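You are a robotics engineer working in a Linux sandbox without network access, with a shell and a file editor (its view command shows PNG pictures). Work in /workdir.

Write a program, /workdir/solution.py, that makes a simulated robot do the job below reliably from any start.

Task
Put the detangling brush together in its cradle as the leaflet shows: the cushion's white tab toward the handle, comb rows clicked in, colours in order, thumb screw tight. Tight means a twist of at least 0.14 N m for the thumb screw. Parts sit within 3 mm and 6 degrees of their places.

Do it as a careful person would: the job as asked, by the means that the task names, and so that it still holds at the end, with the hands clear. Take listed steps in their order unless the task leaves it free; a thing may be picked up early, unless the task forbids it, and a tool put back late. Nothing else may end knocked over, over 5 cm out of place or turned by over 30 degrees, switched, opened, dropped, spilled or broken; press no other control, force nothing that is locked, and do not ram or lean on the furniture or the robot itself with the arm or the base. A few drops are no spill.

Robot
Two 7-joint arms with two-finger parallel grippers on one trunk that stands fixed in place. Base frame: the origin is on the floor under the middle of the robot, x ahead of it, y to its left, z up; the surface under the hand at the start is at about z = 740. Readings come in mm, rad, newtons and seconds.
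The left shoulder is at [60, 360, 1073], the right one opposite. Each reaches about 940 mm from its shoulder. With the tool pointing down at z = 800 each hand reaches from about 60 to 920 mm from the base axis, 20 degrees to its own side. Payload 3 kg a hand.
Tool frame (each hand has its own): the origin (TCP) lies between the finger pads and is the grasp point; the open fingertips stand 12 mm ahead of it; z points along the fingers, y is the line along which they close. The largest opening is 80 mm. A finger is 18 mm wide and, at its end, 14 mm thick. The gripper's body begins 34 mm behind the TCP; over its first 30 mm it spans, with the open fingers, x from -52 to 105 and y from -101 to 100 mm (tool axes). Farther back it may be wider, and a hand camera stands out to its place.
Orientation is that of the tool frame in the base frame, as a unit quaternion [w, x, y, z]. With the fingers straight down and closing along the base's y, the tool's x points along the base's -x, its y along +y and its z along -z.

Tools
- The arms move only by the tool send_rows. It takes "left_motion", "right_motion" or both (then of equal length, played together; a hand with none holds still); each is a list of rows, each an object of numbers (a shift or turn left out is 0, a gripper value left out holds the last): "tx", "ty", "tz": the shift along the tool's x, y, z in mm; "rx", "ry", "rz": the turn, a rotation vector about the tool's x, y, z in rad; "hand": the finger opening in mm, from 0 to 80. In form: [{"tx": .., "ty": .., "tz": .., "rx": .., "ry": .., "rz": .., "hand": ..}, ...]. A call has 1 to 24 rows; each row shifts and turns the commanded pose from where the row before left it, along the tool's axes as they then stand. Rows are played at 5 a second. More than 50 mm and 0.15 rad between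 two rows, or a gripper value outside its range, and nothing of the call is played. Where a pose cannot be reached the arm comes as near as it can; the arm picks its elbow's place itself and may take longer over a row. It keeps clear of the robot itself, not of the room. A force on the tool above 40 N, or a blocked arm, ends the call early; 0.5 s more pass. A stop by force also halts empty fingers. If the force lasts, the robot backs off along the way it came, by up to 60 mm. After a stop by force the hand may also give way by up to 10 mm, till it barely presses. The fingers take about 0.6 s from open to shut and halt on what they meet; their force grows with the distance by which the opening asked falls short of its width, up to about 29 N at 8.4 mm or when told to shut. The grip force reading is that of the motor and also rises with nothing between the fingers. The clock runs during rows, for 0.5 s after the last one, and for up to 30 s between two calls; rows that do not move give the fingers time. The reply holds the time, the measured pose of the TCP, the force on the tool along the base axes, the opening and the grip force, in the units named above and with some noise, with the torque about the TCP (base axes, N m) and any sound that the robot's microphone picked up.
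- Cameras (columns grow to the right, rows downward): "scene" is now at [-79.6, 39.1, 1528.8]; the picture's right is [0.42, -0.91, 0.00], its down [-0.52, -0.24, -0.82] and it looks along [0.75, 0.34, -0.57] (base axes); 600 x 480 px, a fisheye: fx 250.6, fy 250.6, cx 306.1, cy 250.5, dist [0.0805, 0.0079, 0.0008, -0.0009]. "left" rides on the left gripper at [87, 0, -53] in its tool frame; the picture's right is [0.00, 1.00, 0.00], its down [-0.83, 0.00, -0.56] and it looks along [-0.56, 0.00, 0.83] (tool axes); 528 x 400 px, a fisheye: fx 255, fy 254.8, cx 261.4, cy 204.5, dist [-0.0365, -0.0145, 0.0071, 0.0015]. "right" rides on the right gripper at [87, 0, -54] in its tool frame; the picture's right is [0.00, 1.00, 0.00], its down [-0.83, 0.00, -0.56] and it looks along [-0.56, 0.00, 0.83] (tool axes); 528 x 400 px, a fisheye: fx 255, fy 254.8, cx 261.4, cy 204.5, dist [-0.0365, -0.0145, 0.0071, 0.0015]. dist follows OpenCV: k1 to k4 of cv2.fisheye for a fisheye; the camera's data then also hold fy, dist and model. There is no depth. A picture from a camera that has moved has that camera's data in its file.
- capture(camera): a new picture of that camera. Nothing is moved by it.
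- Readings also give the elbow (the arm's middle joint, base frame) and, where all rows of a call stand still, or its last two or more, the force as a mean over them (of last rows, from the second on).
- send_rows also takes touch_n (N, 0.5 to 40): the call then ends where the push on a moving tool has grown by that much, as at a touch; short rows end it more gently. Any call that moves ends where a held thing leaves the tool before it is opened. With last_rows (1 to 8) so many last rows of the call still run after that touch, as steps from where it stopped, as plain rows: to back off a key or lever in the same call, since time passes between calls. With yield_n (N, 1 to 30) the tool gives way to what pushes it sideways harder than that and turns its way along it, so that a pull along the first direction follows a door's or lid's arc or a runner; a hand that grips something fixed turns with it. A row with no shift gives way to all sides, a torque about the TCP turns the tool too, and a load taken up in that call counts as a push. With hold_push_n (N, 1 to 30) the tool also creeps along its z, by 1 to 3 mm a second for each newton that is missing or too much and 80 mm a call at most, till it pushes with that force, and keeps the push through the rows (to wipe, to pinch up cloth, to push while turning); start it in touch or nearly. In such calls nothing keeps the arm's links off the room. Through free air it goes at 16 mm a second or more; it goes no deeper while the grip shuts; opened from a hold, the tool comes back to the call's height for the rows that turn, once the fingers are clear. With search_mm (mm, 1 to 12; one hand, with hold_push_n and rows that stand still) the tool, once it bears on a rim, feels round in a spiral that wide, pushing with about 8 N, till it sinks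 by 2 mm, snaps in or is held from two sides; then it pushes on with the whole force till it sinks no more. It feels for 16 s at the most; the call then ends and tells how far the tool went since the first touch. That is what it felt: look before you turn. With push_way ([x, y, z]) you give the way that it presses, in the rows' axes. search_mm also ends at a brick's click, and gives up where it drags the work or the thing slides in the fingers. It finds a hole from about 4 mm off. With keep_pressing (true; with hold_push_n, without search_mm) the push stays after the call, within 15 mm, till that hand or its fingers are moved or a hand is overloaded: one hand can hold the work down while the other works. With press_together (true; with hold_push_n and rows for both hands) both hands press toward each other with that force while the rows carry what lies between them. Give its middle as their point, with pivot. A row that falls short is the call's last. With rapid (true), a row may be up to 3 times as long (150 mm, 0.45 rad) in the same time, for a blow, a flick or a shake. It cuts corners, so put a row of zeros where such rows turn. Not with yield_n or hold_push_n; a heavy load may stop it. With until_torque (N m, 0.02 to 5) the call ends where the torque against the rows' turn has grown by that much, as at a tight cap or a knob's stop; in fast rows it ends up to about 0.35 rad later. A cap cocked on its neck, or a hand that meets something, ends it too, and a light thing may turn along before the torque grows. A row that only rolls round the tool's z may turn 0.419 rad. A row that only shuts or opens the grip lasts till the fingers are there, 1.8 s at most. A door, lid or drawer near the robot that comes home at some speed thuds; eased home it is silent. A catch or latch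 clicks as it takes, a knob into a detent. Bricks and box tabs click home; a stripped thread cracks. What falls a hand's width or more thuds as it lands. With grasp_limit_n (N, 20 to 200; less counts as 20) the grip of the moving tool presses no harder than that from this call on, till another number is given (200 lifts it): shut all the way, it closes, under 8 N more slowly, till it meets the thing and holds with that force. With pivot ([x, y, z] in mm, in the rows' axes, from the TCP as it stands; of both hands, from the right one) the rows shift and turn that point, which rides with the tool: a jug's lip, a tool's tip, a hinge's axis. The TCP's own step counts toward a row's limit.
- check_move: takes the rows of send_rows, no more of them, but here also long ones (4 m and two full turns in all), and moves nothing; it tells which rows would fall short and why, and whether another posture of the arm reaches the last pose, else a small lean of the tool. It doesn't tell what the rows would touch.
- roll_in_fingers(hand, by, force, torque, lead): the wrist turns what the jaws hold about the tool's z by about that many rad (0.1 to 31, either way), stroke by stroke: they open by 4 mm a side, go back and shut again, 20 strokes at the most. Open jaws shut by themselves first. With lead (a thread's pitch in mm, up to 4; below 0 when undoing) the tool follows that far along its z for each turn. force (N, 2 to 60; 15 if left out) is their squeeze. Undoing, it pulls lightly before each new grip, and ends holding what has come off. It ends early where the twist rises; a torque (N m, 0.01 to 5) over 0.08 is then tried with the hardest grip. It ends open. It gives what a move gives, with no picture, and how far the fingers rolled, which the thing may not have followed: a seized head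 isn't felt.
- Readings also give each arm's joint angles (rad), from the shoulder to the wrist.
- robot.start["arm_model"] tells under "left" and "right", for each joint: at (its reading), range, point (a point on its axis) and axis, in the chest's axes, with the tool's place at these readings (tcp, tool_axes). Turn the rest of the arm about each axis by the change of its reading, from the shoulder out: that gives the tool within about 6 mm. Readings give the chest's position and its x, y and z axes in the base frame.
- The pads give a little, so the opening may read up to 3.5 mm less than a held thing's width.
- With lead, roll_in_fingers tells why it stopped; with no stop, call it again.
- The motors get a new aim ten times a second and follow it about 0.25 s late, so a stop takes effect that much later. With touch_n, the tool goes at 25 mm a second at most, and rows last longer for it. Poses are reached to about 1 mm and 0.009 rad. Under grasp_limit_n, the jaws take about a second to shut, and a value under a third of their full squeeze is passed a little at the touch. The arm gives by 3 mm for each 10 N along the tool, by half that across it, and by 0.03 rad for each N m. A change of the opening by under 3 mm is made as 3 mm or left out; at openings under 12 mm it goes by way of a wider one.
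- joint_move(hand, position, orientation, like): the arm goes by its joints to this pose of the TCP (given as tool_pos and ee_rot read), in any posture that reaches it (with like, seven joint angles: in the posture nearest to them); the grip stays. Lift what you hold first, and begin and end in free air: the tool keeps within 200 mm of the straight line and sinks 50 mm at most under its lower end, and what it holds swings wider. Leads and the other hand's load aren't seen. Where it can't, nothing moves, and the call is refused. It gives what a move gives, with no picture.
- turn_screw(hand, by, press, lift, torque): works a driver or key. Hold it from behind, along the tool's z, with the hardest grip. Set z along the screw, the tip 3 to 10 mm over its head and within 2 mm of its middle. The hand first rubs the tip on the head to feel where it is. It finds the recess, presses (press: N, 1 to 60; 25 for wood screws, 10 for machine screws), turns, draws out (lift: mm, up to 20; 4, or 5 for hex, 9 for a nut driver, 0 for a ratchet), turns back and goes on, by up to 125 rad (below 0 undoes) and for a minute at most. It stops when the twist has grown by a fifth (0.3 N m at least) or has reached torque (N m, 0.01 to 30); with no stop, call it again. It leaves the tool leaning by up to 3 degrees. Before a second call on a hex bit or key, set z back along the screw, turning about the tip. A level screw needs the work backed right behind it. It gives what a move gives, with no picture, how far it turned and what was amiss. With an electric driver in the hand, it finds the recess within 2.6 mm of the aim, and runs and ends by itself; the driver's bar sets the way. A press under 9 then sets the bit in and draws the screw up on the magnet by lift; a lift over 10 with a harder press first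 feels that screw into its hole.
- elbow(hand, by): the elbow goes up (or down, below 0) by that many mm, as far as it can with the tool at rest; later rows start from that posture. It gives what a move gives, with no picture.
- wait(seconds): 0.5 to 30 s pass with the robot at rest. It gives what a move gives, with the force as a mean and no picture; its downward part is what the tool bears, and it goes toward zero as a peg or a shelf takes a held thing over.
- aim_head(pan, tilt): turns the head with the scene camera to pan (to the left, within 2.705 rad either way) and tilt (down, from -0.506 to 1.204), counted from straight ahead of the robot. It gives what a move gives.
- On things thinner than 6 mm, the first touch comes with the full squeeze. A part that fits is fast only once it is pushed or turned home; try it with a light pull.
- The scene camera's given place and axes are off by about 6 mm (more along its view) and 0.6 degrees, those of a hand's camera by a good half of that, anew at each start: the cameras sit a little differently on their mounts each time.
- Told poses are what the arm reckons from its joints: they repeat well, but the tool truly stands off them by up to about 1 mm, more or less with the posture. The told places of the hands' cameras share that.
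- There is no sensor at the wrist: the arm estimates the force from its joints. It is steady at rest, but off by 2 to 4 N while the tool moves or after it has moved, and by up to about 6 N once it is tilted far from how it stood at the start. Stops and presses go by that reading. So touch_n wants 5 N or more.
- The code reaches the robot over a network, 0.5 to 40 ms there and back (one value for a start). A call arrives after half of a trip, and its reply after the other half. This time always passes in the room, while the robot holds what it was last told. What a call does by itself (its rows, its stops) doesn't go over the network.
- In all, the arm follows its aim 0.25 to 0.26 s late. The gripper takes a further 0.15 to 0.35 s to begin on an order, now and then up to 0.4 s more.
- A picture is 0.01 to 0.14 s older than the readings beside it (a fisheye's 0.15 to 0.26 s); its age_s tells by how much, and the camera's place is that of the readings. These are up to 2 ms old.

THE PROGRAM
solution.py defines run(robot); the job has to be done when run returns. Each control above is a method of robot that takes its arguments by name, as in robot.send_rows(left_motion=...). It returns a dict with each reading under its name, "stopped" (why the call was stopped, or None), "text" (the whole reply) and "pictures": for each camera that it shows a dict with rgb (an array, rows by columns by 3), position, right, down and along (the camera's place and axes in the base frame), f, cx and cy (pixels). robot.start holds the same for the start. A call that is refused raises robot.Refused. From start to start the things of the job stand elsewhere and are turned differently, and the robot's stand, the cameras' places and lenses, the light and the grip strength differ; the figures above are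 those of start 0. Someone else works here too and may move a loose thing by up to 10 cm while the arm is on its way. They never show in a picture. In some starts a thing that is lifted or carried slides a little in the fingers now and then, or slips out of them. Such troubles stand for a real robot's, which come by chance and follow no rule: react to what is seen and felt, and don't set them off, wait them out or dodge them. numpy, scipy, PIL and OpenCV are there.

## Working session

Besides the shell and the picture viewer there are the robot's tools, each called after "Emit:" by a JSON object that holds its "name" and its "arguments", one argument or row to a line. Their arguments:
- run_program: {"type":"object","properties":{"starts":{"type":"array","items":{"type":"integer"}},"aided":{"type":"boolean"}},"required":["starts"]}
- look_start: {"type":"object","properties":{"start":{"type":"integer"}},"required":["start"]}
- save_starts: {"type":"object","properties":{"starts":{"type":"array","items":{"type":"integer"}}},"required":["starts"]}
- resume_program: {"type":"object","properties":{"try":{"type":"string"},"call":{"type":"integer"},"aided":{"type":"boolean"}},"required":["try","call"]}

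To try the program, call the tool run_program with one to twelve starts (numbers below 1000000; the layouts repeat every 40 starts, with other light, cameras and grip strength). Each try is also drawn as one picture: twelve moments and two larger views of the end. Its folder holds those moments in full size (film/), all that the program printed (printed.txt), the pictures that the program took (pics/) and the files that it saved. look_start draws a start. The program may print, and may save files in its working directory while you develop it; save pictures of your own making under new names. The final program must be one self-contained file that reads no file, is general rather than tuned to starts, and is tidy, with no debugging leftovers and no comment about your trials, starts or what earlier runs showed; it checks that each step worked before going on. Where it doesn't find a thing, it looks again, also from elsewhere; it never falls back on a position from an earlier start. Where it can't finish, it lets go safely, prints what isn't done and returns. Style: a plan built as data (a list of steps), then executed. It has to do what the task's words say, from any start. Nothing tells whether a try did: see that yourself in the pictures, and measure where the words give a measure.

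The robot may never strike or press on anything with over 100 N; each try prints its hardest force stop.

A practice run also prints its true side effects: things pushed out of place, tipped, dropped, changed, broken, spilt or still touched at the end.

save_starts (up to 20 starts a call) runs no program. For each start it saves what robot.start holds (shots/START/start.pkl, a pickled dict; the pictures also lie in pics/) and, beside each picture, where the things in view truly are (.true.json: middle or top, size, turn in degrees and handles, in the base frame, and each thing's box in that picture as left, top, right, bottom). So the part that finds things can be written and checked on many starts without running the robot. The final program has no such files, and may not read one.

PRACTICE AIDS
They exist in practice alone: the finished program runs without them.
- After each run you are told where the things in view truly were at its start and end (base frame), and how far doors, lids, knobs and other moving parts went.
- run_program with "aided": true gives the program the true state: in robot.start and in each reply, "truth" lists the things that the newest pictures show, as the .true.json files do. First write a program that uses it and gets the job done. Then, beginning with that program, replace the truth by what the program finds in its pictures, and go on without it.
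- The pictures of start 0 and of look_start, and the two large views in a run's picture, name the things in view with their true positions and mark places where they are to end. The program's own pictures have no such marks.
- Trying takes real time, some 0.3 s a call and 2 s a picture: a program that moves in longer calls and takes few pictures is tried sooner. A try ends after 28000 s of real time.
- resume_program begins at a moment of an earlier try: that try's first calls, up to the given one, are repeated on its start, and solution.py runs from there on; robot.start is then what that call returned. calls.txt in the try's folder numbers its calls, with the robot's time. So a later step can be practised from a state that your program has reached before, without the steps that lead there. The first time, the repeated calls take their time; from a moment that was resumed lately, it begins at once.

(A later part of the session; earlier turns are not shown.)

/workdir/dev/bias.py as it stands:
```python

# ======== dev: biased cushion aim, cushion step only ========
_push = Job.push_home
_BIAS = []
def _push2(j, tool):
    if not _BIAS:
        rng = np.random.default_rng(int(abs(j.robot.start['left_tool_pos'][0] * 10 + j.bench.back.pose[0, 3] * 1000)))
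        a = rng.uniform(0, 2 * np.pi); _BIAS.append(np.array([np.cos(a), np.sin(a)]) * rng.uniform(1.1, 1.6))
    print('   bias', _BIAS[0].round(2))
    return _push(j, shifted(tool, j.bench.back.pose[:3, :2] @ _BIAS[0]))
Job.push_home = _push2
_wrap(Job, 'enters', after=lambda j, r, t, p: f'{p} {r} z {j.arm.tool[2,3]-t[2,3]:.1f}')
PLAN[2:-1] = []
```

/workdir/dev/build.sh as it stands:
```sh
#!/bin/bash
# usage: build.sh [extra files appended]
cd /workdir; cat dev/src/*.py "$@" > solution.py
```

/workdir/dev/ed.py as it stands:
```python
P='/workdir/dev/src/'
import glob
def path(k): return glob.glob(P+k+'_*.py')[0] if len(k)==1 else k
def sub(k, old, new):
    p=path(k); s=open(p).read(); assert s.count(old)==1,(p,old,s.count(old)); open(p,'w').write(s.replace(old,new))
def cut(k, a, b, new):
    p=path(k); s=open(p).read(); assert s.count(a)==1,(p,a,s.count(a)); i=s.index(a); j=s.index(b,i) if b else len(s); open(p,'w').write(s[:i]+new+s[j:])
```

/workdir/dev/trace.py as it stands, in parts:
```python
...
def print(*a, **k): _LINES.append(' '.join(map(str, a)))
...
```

Emit:
{"name": "run_program", "arguments": {
  "starts": [112,1,3,5,8,11,17,26],
  "aided": true
}}

```text
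start 112: the program ran to its end; ended at 185 s after 113 calls; force stops 0; side effects: none; picture: runs/032_start112/film.png
truly, at the start (base frame, mm): brush cushion middle [666.0, 62.0, 746.0], turned 172.0 degrees; brush frame middle [806.0, 5.0, 744.0], turned 105.0 degrees; red comb row middle [722.0, -411.0, 744.0], turned -94.0 degrees; orange comb row middle [709.0, -224.0, 744.0], turned -23.0 degrees; yellow comb row middle [556.0, -33.0, 744.0], turned -156.0 degrees; green comb row middle [646.0, -43.0, 747.0], turned 106.0 degrees; blue comb row middle [798.0, -106.0, 747.0], turned 0.0 degrees; thumb screw middle [776.0, -335.0, 751.0], turned -61.0 degrees; thumb nut middle [616.0, -472.0, 747.0], turned -90.0 degrees; hair towel middle [752.0, 239.0, 761.0], its own corners [[828.0, 315.0, 743.0], [760.0, 258.0, 743.0], [613.0, 293.0, 778.0], [716.0, 117.0, 746.0]], 28% lying open; thumb nut middle [676.0, -472.0, 747.0], turned -90.0 degrees; brush back middle [641.0, -188.0, 755.0], turned -90.0 degrees; crank middle [773.0, -463.0, 759.0], turned -5.0 degrees; mill stand middle [681.0, -602.0, 810.0], turned -90.0 degrees
truly, at the end (base frame, mm): brush cushion middle [641.0, -133.0, 763.0], turned -90.0 degrees; brush frame middle [806.0, 5.0, 744.0], turned 105.0 degrees; red comb row middle [722.0, -411.0, 744.0], turned -94.0 degrees; orange comb row middle [709.0, -224.0, 744.0], turned -23.0 degrees; yellow comb row middle [556.0, -33.0, 744.0], turned -156.0 degrees; green comb row middle [646.0, -43.0, 747.0], turned 106.0 degrees; blue comb row middle [798.0, -106.0, 747.0], turned 0.0 degrees; thumb screw middle [776.0, -335.0, 751.0], turned -61.0 degrees; thumb nut middle [616.0, -472.0, 747.0], turned -90.0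 degrees; thumb nut middle [676.0, -472.0, 747.0], turned -90.0 degrees
FAILED 0 troubles

start 1: the program ran to its end; ended at 163 s after 101 calls; force stops 0; side effects: none; picture: runs/032_start1/film.png
truly, at the start (base frame, mm): brush cushion middle [576.0, -7.0, 746.0], turned -156.0 degrees; brush frame middle [798.0, 57.0, 744.0], turned 168.0 degrees; red comb row middle [721.0, -270.0, 745.0], turned -82.0 degrees; orange comb row middle [840.0, -385.0, 744.0], turned -100.0 degrees; yellow comb row middle [683.0, -11.0, 744.0], turned -141.0 degrees; green comb row middle [682.0, 66.0, 744.0], turned 122.0 degrees; blue comb row middle [604.0, -346.0, 744.0], turned -91.0 degrees; thumb screw middle [712.0, -117.0, 754.0], turned -157.0 degrees; thumb nut middle [616.0, -472.0, 747.0], turned -90.0 degrees; thumb nut middle [676.0, -472.0, 747.0], turned -90.0 degrees; hair towel middle [752.0, 239.0, 761.0], its own corners [[828.0, 315.0, 743.0], [760.0, 258.0, 743.0], [613.0, 293.0, 778.0], [716.0, 117.0, 746.0]], 28% lying open; mill stand middle [681.0, -602.0, 810.0], turned -90.0 degrees; crank middle [773.0, -463.0, 759.0], turned -5.0 degrees; brush back middle [641.0, -188.0, 755.0], turned -90.0 degrees; coarse sieve middle [616.0, -752.0, 753.0], turned -90.0 degrees; bridge bar middle [796.0, -602.0, 745.0], turned -87.0 degrees
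truly, at the end (base frame, mm): brush cushion middle [642.0, -134.0, 763.0], turned -90.0 degrees; brush frame middle [798.0, 57.0, 744.0], turned 168.0 degrees; red comb row middle [721.0, -270.0, 745.0], turned -82.0 degrees; orange comb row middle [840.0, -385.0, 744.0], turned -100.0 degrees; yellow comb row middle [683.0, -11.0, 744.0], turned -141.0 degrees; green comb row middle [682.0, 66.0, 744.0], turned 122.0 degrees; blue comb row middle [604.0, -346.0, 744.0], turned -91.0 degrees; thumb screw middle [712.0, -117.0, 754.0], turned -157.0 degrees; thumb nut middle [616.0, -472.0, 747.0], turned -90.0 degrees; thumb nut middle [676.0, -472.0, 747.0], turned -90.0 degrees
FAILED 0 troubles

start 3: the program ran to its end; ended at 198 s after 118 calls; force stops 0; side effects: none; picture: runs/032_start3/film.png
truly, at the start (base frame, mm): brush cushion middle [671.0, 39.0, 746.0], turned 80.0 degrees; brush frame middle [785.0, 58.0, 744.0], turned 10.0 degrees; red comb row middle [823.0, -224.0, 744.0], turned 123.0 degrees; orange comb row middle [715.0, -323.0, 744.0], turned 87.0 degrees; yellow comb row middle [520.0, 64.0, 744.0], turned 76.0 degrees; green comb row middle [590.0, 90.0, 744.0], turned 129.0 degrees; blue comb row middle [499.0, -30.0, 744.0], turned 104.0 degrees; thumb screw middle [770.0, -144.0, 755.0], turned -102.0 degrees; hair towel middle [752.0, 289.0, 761.0], its own corners [[828.0, 365.0, 743.0], [760.0, 308.0, 743.0], [613.0, 343.0, 778.0], [716.0, 167.0, 746.0]], 28% lying open; thumb nut middle [616.0, -422.0, 747.0], turned -90.0 degrees; thumb nut middle [676.0, -422.0, 747.0], turned -90.0 degrees; mill stand middle [681.0, -552.0, 810.0], turned -90.0 degrees; brush back middle [641.0, -138.0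, 755.0], turned -90.0 degrees; crank middle [773.0, -413.0, 759.0], turned -5.0 degrees; mini blender base middle [789.0, 497.0, 782.0], turned -90.0 degrees
truly, at the end (base frame, mm): brush cushion middle [641.0, -84.0, 763.0], turned -90.0 degrees; brush frame middle [785.0, 58.0, 744.0], turned 10.0 degrees; red comb row middle [823.0, -224.0, 744.0], turned 123.0 degrees; orange comb row middle [715.0, -323.0, 744.0], turned 87.0 degrees; yellow comb row middle [520.0, 64.0, 744.0], turned 76.0 degrees; green comb row middle [590.0, 90.0, 744.0], turned 129.0 degrees; blue comb row middle [499.0, -30.0, 744.0], turned 104.0 degrees; thumb screw middle [770.0, -144.0, 755.0], turned -102.0 degrees; thumb nut middle [616.0, -422.0, 747.0], turned -90.0 degrees; thumb nut middle [676.0, -422.0, 747.0], turned -90.0 degrees
FAILED 0 troubles

start 5: the program ran to its end; ended at 204 s after 125 calls; force stops 0; side effects: none; picture: runs/032_start5/film.png
truly, at the start (base frame, mm): brush cushion middle [404.0, 174.0, 746.0], turned -143.0 degrees; brush frame middle [678.0, 206.0, 744.0], turned -1.0 degrees; red comb row middle [692.0, -199.0, 744.0], turned 35.0 degrees; orange comb row middle [644.0, 32.0, 748.0], turned -15.0 degrees; yellow comb row middle [740.0, 153.0, 744.0], turned 59.0 degrees; green comb row middle [751.0, -24.0, 747.0], turned 0.0 degrees; blue comb row middle [701.0, 275.0, 744.0], turned 158.0 degrees; thumb screw middle [690.0, -71.0, 751.0], turned -170.0 degrees; thumb nut middle [566.0, -272.0, 747.0], turned -90.0 degrees; thumb nut middle [626.0, -272.0, 747.0], turned -90.0 degrees; crank middle [723.0, -263.0, 759.0], turned -5.0 degrees; brush back middle [591.0, 12.0, 755.0], turned -90.0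 degrees; mill stand middle [631.0, -402.0, 810.0], turned -90.0 degrees; hair towel middle [701.0, 439.0, 761.0], its own corners [[778.0, 515.0, 743.0], [710.0, 458.0, 743.0], [563.0, 493.0, 778.0], [666.0, 317.0, 746.0]], 28% lying open; bridge bar middle [746.0, -402.0, 745.0], turned -87.0 degrees
truly, at the end (base frame, mm): brush cushion middle [591.0, 67.0, 763.0], turned -90.0 degrees; brush frame middle [678.0, 206.0, 744.0], turned -1.0 degrees; red comb row middle [692.0, -199.0, 744.0], turned 35.0 degrees; orange comb row middle [644.0, 32.0, 748.0], turned -15.0 degrees; yellow comb row middle [740.0, 153.0, 744.0], turned 59.0 degrees; green comb row middle [751.0, -24.0, 747.0], turned 0.0 degrees; blue comb row middle [701.0, 275.0, 744.0], turned 158.0 degrees; thumb screw middle [690.0, -71.0, 751.0], turned -170.0 degrees; coarse sieve middle [566.0, -552.0, 753.0], turned -90.0 degrees; mill stand middle [631.0, -402.0, 810.0], turned -90.0 degrees; thumb nut middle [566.0, -272.0, 747.0], turned -90.0 degrees; fine sieve middle [656.0, -552.0, 753.0], turned -90.0 degrees; thumb nut middle [626.0, -272.0, 747.0], turned -90.0 degrees
FAILED 0 troubles

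start 8: the program ran to its end; ended at 173 s after 107 calls; force stops 0; side effects: none; picture: runs/032_start8/film.png
truly, at the start (base frame, mm): brush cushion middle [487.0, 190.0, 746.0], turned -57.0 degrees; brush frame middle [671.0, 211.0, 744.0], turned 146.0 degrees; red comb row middle [797.0, 146.0, 744.0], turned -37.0 degrees; orange comb row middle [542.0, 284.0, 744.0], turned -164.0 degrees; yellow comb row middle [740.0, -158.0, 744.0], turned 124.0 degrees; green comb row middle [557.0, -168.0, 744.0], turned -70.0 degrees; blue comb row middle [665.0, -87.0, 744.0], turned -174.0 degrees; thumb screw middle [758.0, 36.0, 751.0], turned 80.0 degrees; hair towel middle [701.0, 439.0, 761.0], its own corners [[778.0, 515.0, 743.0], [710.0, 458.0, 743.0], [563.0, 493.0, 778.0], [666.0, 317.0, 746.0]], 28% lying open; thumb nut middle [566.0, -272.0, 747.0], turned -90.0 degrees; thumb nut middle [626.0, -272.0, 747.0], turned -90.0 degrees; brush back middle [591.0, 12.0, 755.0], turned -90.0 degrees; crank middle [723.0, -263.0, 759.0], turned -5.0 degrees; mill stand middle [631.0, -402.0, 810.0], turned -90.0 degrees; leaflet middle [933.0, 68.0, 873.0], turned -90.0 degrees; bridge bar middle [746.0, -402.0, 745.0], turned -87.0 degrees
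truly, at the end (base frame, mm): brush cushion middle [591.0, 67.0, 763.0], turned -90.0 degrees; brush frame middle [671.0, 211.0, 744.0], turned 146.0 degrees; red comb row middle [797.0, 146.0, 744.0], turned -37.0 degrees; orange comb row middle [542.0, 284.0, 744.0], turned -164.0 degrees; yellow comb row middle [740.0, -158.0, 744.0], turned 124.0 degrees; green comb row middle [557.0, -168.0, 744.0], turned -70.0 degrees; blue comb row middle [665.0, -87.0, 744.0], turned -174.0 degrees; thumb screw middle [758.0, 36.0, 751.0], turned 80.0 degrees; coarse sieve middle [566.0, -552.0, 753.0], turned -90.0 degrees; mill stand middle [631.0, -402.0, 810.0], turned -90.0 degrees; thumb nut middle [566.0, -272.0, 747.0], turned -90.0 degrees; fine sieve middle [656.0, -552.0, 753.0], turned -90.0 degrees; thumb nut middle [626.0, -272.0, 747.0], turned -90.0 degrees
FAILED 0 troubles

start 11: the program ran to its end; ended at 152 s after 97 calls; force stops 0; side effects: none; picture: runs/032_start11/film.png
truly, at the start (base frame, mm): brush cushion middle [454.0, 4.0, 746.0], turned 123.0 degrees; brush frame middle [723.0, 54.0, 744.0], turned 2.0 degrees; red comb row middle [560.0, -330.0, 744.0], turned 115.0 degrees; orange comb row middle [722.0, 113.0, 744.0], turned 85.0 degrees; yellow comb row middle [591.0, 55.0, 744.0], turned 158.0 degrees; green comb row middle [784.0, -184.0, 744.0], turned 46.0 degrees; blue comb row middle [796.0, 61.0, 747.0], turned 12.0 degrees; thumb screw middle [755.0, -88.0, 754.0], turned -24.0 degrees; brush back middle [591.0, -138.0, 755.0], turned -90.0 degrees; hair towel middle [702.0, 289.0, 761.0], its own corners [[778.0, 365.0, 743.0], [710.0, 308.0, 743.0], [563.0, 343.0, 778.0], [666.0, 167.0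, 746.0]], 28% lying open; thumb nut middle [566.0, -422.0, 747.0], turned -90.0 degrees; thumb nut middle [626.0, -422.0, 747.0], turned -90.0 degrees; crank middle [723.0, -413.0, 759.0], turned -5.0 degrees; leaflet middle [933.0, -82.0, 873.0], turned -90.0 degrees; mill stand middle [631.0, -552.0, 810.0], turned -90.0 degrees
truly, at the end (base frame, mm): brush cushion middle [592.0, -84.0, 763.0], turned -90.0 degrees; brush frame middle [723.0, 54.0, 744.0], turned 2.0 degrees; red comb row middle [560.0, -330.0, 744.0], turned 115.0 degrees; orange comb row middle [722.0, 113.0, 744.0], turned 85.0 degrees; yellow comb row middle [591.0, 55.0, 744.0], turned 158.0 degrees; green comb row middle [784.0, -184.0, 744.0], turned 46.0 degrees; blue comb row middle [796.0, 61.0, 747.0], turned 12.0 degrees; thumb screw middle [755.0, -88.0, 754.0], turned -24.0 degrees; thumb nut middle [566.0, -422.0, 747.0], turned -90.0 degrees; thumb nut middle [626.0, -422.0, 747.0], turned -90.0 degrees; mill stand middle [631.0, -552.0, 810.0], turned -90.0 degrees
FAILED 0 troubles

start 17: the program ran to its end; ended at 181 s after 112 calls; force stops 0; side effects: none; picture: runs/032_start17/film.png
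truly, at the start (base frame, mm): brush cushion middle [488.0, 165.0, 746.0], turned -104.0 degrees; brush frame middle [771.0, 212.0, 744.0], turned -107.0 degrees; red comb row middle [759.0, -151.0, 744.0], turned 167.0 degrees; orange comb row middle [800.0, 2.0, 744.0], turned 30.0 degrees; yellow comb row middle [649.0, -140.0, 744.0], turned 61.0 degrees; green comb row middle [690.0, 203.0, 744.0], turned 6.0 degrees; blue comb row middle [631.0, 198.0, 744.0], turned 1.0 degrees; thumb screw middle [683.0, -72.0, 751.0], turned 72.0 degrees; thumb nut middle [566.0, -272.0, 747.0], turned -90.0 degrees; thumb nut middle [626.0, -272.0, 747.0], turned -90.0 degrees; mill stand middle [631.0, -402.0, 810.0], turned -90.0 degrees; crank middle [723.0, -264.0, 759.0], turned -5.0 degrees; brush back middle [591.0, 12.0, 755.0], turned -90.0 degrees; bridge bar middle [746.0, -402.0, 745.0], turned -87.0 degrees; coarse sieve middle [566.0, -552.0, 753.0], turned -90.0 degrees; hair towel middle [702.0, 439.0, 761.0], its own corners [[778.0, 515.0, 743.0], [710.0, 458.0, 743.0], [563.0, 493.0, 778.0], [666.0, 316.0, 746.0]], 28% lying open
truly, at the end (base frame, mm): brush cushion middle [592.0, 67.0, 763.0], turned -90.0 degrees; brush frame middle [771.0, 212.0, 744.0], turned -107.0 degrees; red comb row middle [759.0, -151.0, 744.0], turned 167.0 degrees; orange comb row middle [800.0, 2.0, 744.0], turned 30.0 degrees; yellow comb row middle [649.0, -140.0, 744.0], turned 61.0 degrees; green comb row middle [690.0, 203.0, 744.0], turned 6.0 degrees; blue comb row middle [631.0, 198.0, 744.0], turned 1.0 degrees; thumb screw middle [683.0, -72.0, 751.0], turned 72.0 degrees; coarse sieve middle [566.0, -552.0, 753.0], turned -90.0 degrees; mill stand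 middle [631.0, -402.0, 810.0], turned -90.0 degrees; thumb nut middle [566.0, -272.0, 747.0], turned -90.0 degrees; fine sieve middle [656.0, -552.0, 753.0], turned -90.0 degrees; thumb nut middle [626.0, -272.0, 747.0], turned -90.0 degrees
FAILED 0 troubles

start 26: the program ran to its end; ended at 170 s after 103 calls; force stops 0; side effects: none; picture: runs/032_start26/film.png
truly, at the start (base frame, mm): brush cushion middle [478.0, 80.0, 746.0], turned -159.0 degrees; brush frame middle [739.0, 89.0, 744.0], turned -18.0 degrees; red comb row middle [676.0, -356.0, 744.0], turned 101.0 degrees; orange comb row middle [784.0, -84.0, 744.0], turned -9.0 degrees; yellow comb row middle [447.0, -97.0, 744.0], turned 140.0 degrees; green comb row middle [777.0, -244.0, 744.0], turned 19.0 degrees; blue comb row middle [733.0, 88.0, 744.0], turned -115.0 degrees; thumb screw middle [794.0, 0.0, 751.0], turned -162.0 degrees; hair towel middle [702.0, 289.0, 761.0], its own corners [[778.0, 365.0, 743.0], [710.0, 308.0, 743.0], [563.0, 343.0, 778.0], [666.0, 167.0, 746.0]], 28% lying open; thumb nut middle [566.0, -422.0, 747.0], turned -90.0 degrees; thumb nut middle [626.0, -422.0, 747.0], turned -90.0 degrees; brush back middle [591.0, -138.0, 755.0], turned -90.0 degrees; crank middle [723.0, -413.0, 759.0], turned -5.0 degrees; mill stand middle [631.0, -552.0, 810.0], turned -90.0 degrees; leaflet middle [931.0, -59.0, 873.0], turned -90.0 degrees; bridge bar middle [746.0, -552.0, 745.0], turned -87.0 degrees
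truly, at the end (base frame, mm): brush cushion middle [592.0, -85.0, 763.0], turned -90.0 degrees; brush frame middle [739.0, 89.0, 744.0], turned -18.0 degrees; red comb row middle [676.0, -356.0, 744.0], turned 101.0 degrees; orange comb row middle [784.0, -84.0, 744.0], turned -9.0 degrees; yellow comb row middle [447.0, -97.0, 744.0], turned 140.0 degrees; green comb row middle [777.0, -244.0, 744.0], turned 19.0 degrees; blue comb row middle [733.0, 88.0, 744.0], turned -115.0 degrees; thumb screw middle [794.0, 0.0, 751.0], turned -162.0 degrees; thumb nut middle [566.0, -422.0, 747.0], turned -90.0 degrees; thumb nut middle [626.0, -422.0, 747.0], turned -90.0 degrees; mill stand middle [631.0, -552.0, 810.0], turned -90.0 degrees
FAILED 0 troubles
```

```bash
cd /workdir && for d in runs/032_*; do echo $d; grep -E "bias|enters|sits|hold_push" $d/trace.txt | cut -c1-130; done
```

```text
runs/032_start1
   bias [0.96 0.55]
   #88 enters -> (0, 0) False z 2.9
   #90 enters -> (1, 0) False z 4.6
   #92 enters -> (-1, 0) True z -0.1
      #93 send_rows {'hold_push_n': 10.0} [642.9, -131.9, 776.0] F [-3.2, -0.5, 9.4] op 38.5 []
   #98 sits -> True cushion [ 641.3 -134.8  763.6] r0/0  err [-0.7 -0.8  0.6] ttilt 0
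runs/032_start11
   bias [0.92 0.61]
   #88 enters -> (0, 0) True z 0.1
      #89 send_rows {'hold_push_n': 10.0} [592.2, -81.5, 775.9] F [-1.5, 0.7, 8.8] op 38.4 []
   #94 sits -> True cushion [591.4 -84.9 763.3] r0/0  err [-0.6 -0.9  0.3] ttilt 0
runs/032_start112
   bias [-0.89 -0.84]
   #99 enters -> (0, 0) False z 3.4
   #101 enters -> (1, 0) True z 0.3
      #102 send_rows {'hold_push_n': 10.0} [641.0, -131.3, 776.0] F [-0.7, 0.3, 10.6] op 38.4 []
   #107 sits -> False cushion [ 641.5 -134.4  763.3] r0/0  err [ 0.5 -1.4  0.3] ttilt 0
   #110 sits -> True cushion [ 641.6 -134.5  763.3] r0/0  err [ 0.6 -1.5  0.3] ttilt 0
runs/032_start17
   bias [-1.36 -0.06]
   #95 enters -> (0, 0) False z 3.6
   #97 enters -> (1, 0) True z 0.2
      #98 send_rows {'hold_push_n': 10.0} [590.8, 67.9, 775.1] F [-1.4, -2.1, 8.6] op 38.1 []
   #103 sits -> False cushion [591.2  66.  762.9] r0/0  err [-0.8 -1.  -0.1] ttilt 0
   #109 sits -> True cushion [590.3  65.2 762.9] r0/0  err [-1.7 -1.8 -0.1] ttilt 0
runs/032_start26
   bias [ 1.32 -0.04]
   #94 enters -> (0, 0) True z 0.1
      #95 send_rows {'hold_push_n': 10.0} [592.2, -81.2, 776.2] F [-1.1, -2.4, 8.8] op 38.4 []
   #100 sits -> True cushion [591.  -83.7 763.2] r0/0  err [-1.   1.3  0.2] ttilt 0
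runs/032_start3
   bias [ 1.02 -0.51]
   #102 enters -> (0, 0) False z 2.5
   #104 enters -> (1, 0) False z 4.5
   #106 enters -> (-1, 0) True z 0.1
      #107 send_rows {'hold_push_n': 10.0} [641.6, -81.2, 776.4] F [-1.8, -1.7, 9.9] op 38.0 []
   #112 sits -> False cushion [641.5 -83.7 763.4] r0/0  err [0.5 0.3 0.4] ttilt 0
   #115 sits -> True cushion [641.5 -83.6 763.4] r0/0  err [0.5 0.4 0.4] ttilt 0
runs/032_start5
   bias [-1.52  0.36]
   #95 enters -> (0, 0) False z 4.3
   #97 enters -> (1, 0) False z 3.3
   #99 enters -> (-1, 0) False z 4.9
   #101 enters -> (0, 1) False z 5.0
   #103 enters -> (0, -1) False z 4.2
   #105 enters -> (1, 1) False z 3.7
   #107 enters -> (-1, -1) False z 5.0
   #109 enters -> (1, -1) True z 0.3
      #110 send_rows {'hold_push_n': 10.0} [590.3, 70.1, 775.5] F [-1.5, -2.1, 8.8] op 38.6 []
   #115 sits -> False cushion [591.6  66.8 763. ] r0/0  err [ 0.6 -0.2  0. ] ttilt 0
   #122 sits -> True cushion [591.4  66.8 763. ] r0/0  err [ 0.4 -0.2  0. ] ttilt 0
runs/032_start8
   bias [-0.93 -0.78]
   #96 enters -> (0, 0) False z 2.9
   #98 enters -> (1, 0) True z -0.2
      #99 send_rows {'hold_push_n': 10.0} [590.7, 70.0, 775.6] F [-1.8, -0.8, 9.3] op 38.8 []
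   #104 sits -> True cushion [591.1  65.6 763.2] r0/0  err [ 0.1 -1.4  0.2] ttilt 0
```

```bash
cd /workdir && cat > dev/rimstats.py <<'EOF'
import glob,re,collections,numpy as np
H=collections.defaultdict(list)
for f in sorted(glob.glob('runs/0[23][0-9]_start*/trace.txt')):
    if not '025'<=f[5:8]<='031': continue
    part=None; home=None; z=None
    for l in open(f):
        m=re.search(r'approach fit .* lean \d+ (\w+) ',l)
        if m: part='row' if m.group(1) not in('cushion','frame','thumb') else m.group(1); home=None; z=None
        m=re.search(r'sight: inhand.* home \[(.*)\]',l)
        if m: home=float(m.group(1).split()[2]); z=None
        m=re.search(r"'touch_n': 6.0\} \[([^\]]*)\]",l)
        if m and home: z=float(m.group(1).split(',')[2])
        if 'hold_push_n' in l and home:
            H[part].append(round(z-home,1) if z else -2); home=None
for k,v in H.items():
    h,e=np.histogram(v,np.arange(-2.5,11,0.5)); print(k,{float(a):int(b) for a,b in zip(e,h) if b})
EOF
./py dev/rimstats.py
```

```text
cushion {-2.0: 48, -0.5: 7, 0.0: 3, 0.5: 2, 2.0: 1, 4.0: 1, 4.5: 2, 5.0: 1}
row {-2.0: 39, 0.5: 5, 1.0: 54, 1.5: 103, 2.0: 74, 2.5: 7, 5.5: 3, 6.0: 4, 6.5: 4, 7.0: 2, 7.5: 4}
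frame {-2.0: 51, 0.0: 3, 0.5: 1, 3.5: 1, 4.5: 1, 5.0: 1, 6.0: 1}
thumb {-2.0: 17, -1.5: 2, -1.0: 3, -0.5: 4, 0.5: 1, 1.0: 6, 1.5: 2, 2.0: 2, 8.0: 4, 8.5: 5, 9.0: 7, 9.5: 7}
```

```bash
cd /workdir && cat > /tmp/e2.py <<'EOF'
from ed import sub
sub('h', "- 2 <= entry / 2", "- 2 < 0.35 * entry")
EOF
./py /tmp/e2.py; dev/build.sh; cp solution.py dev/final_b.py; md5sum solution.py; python3 -c "import ast;ast.parse(open('/workdir/solution.py').read())"
```

```text
2a28465ecc74de9a88f21534766185f4  solution.py
```

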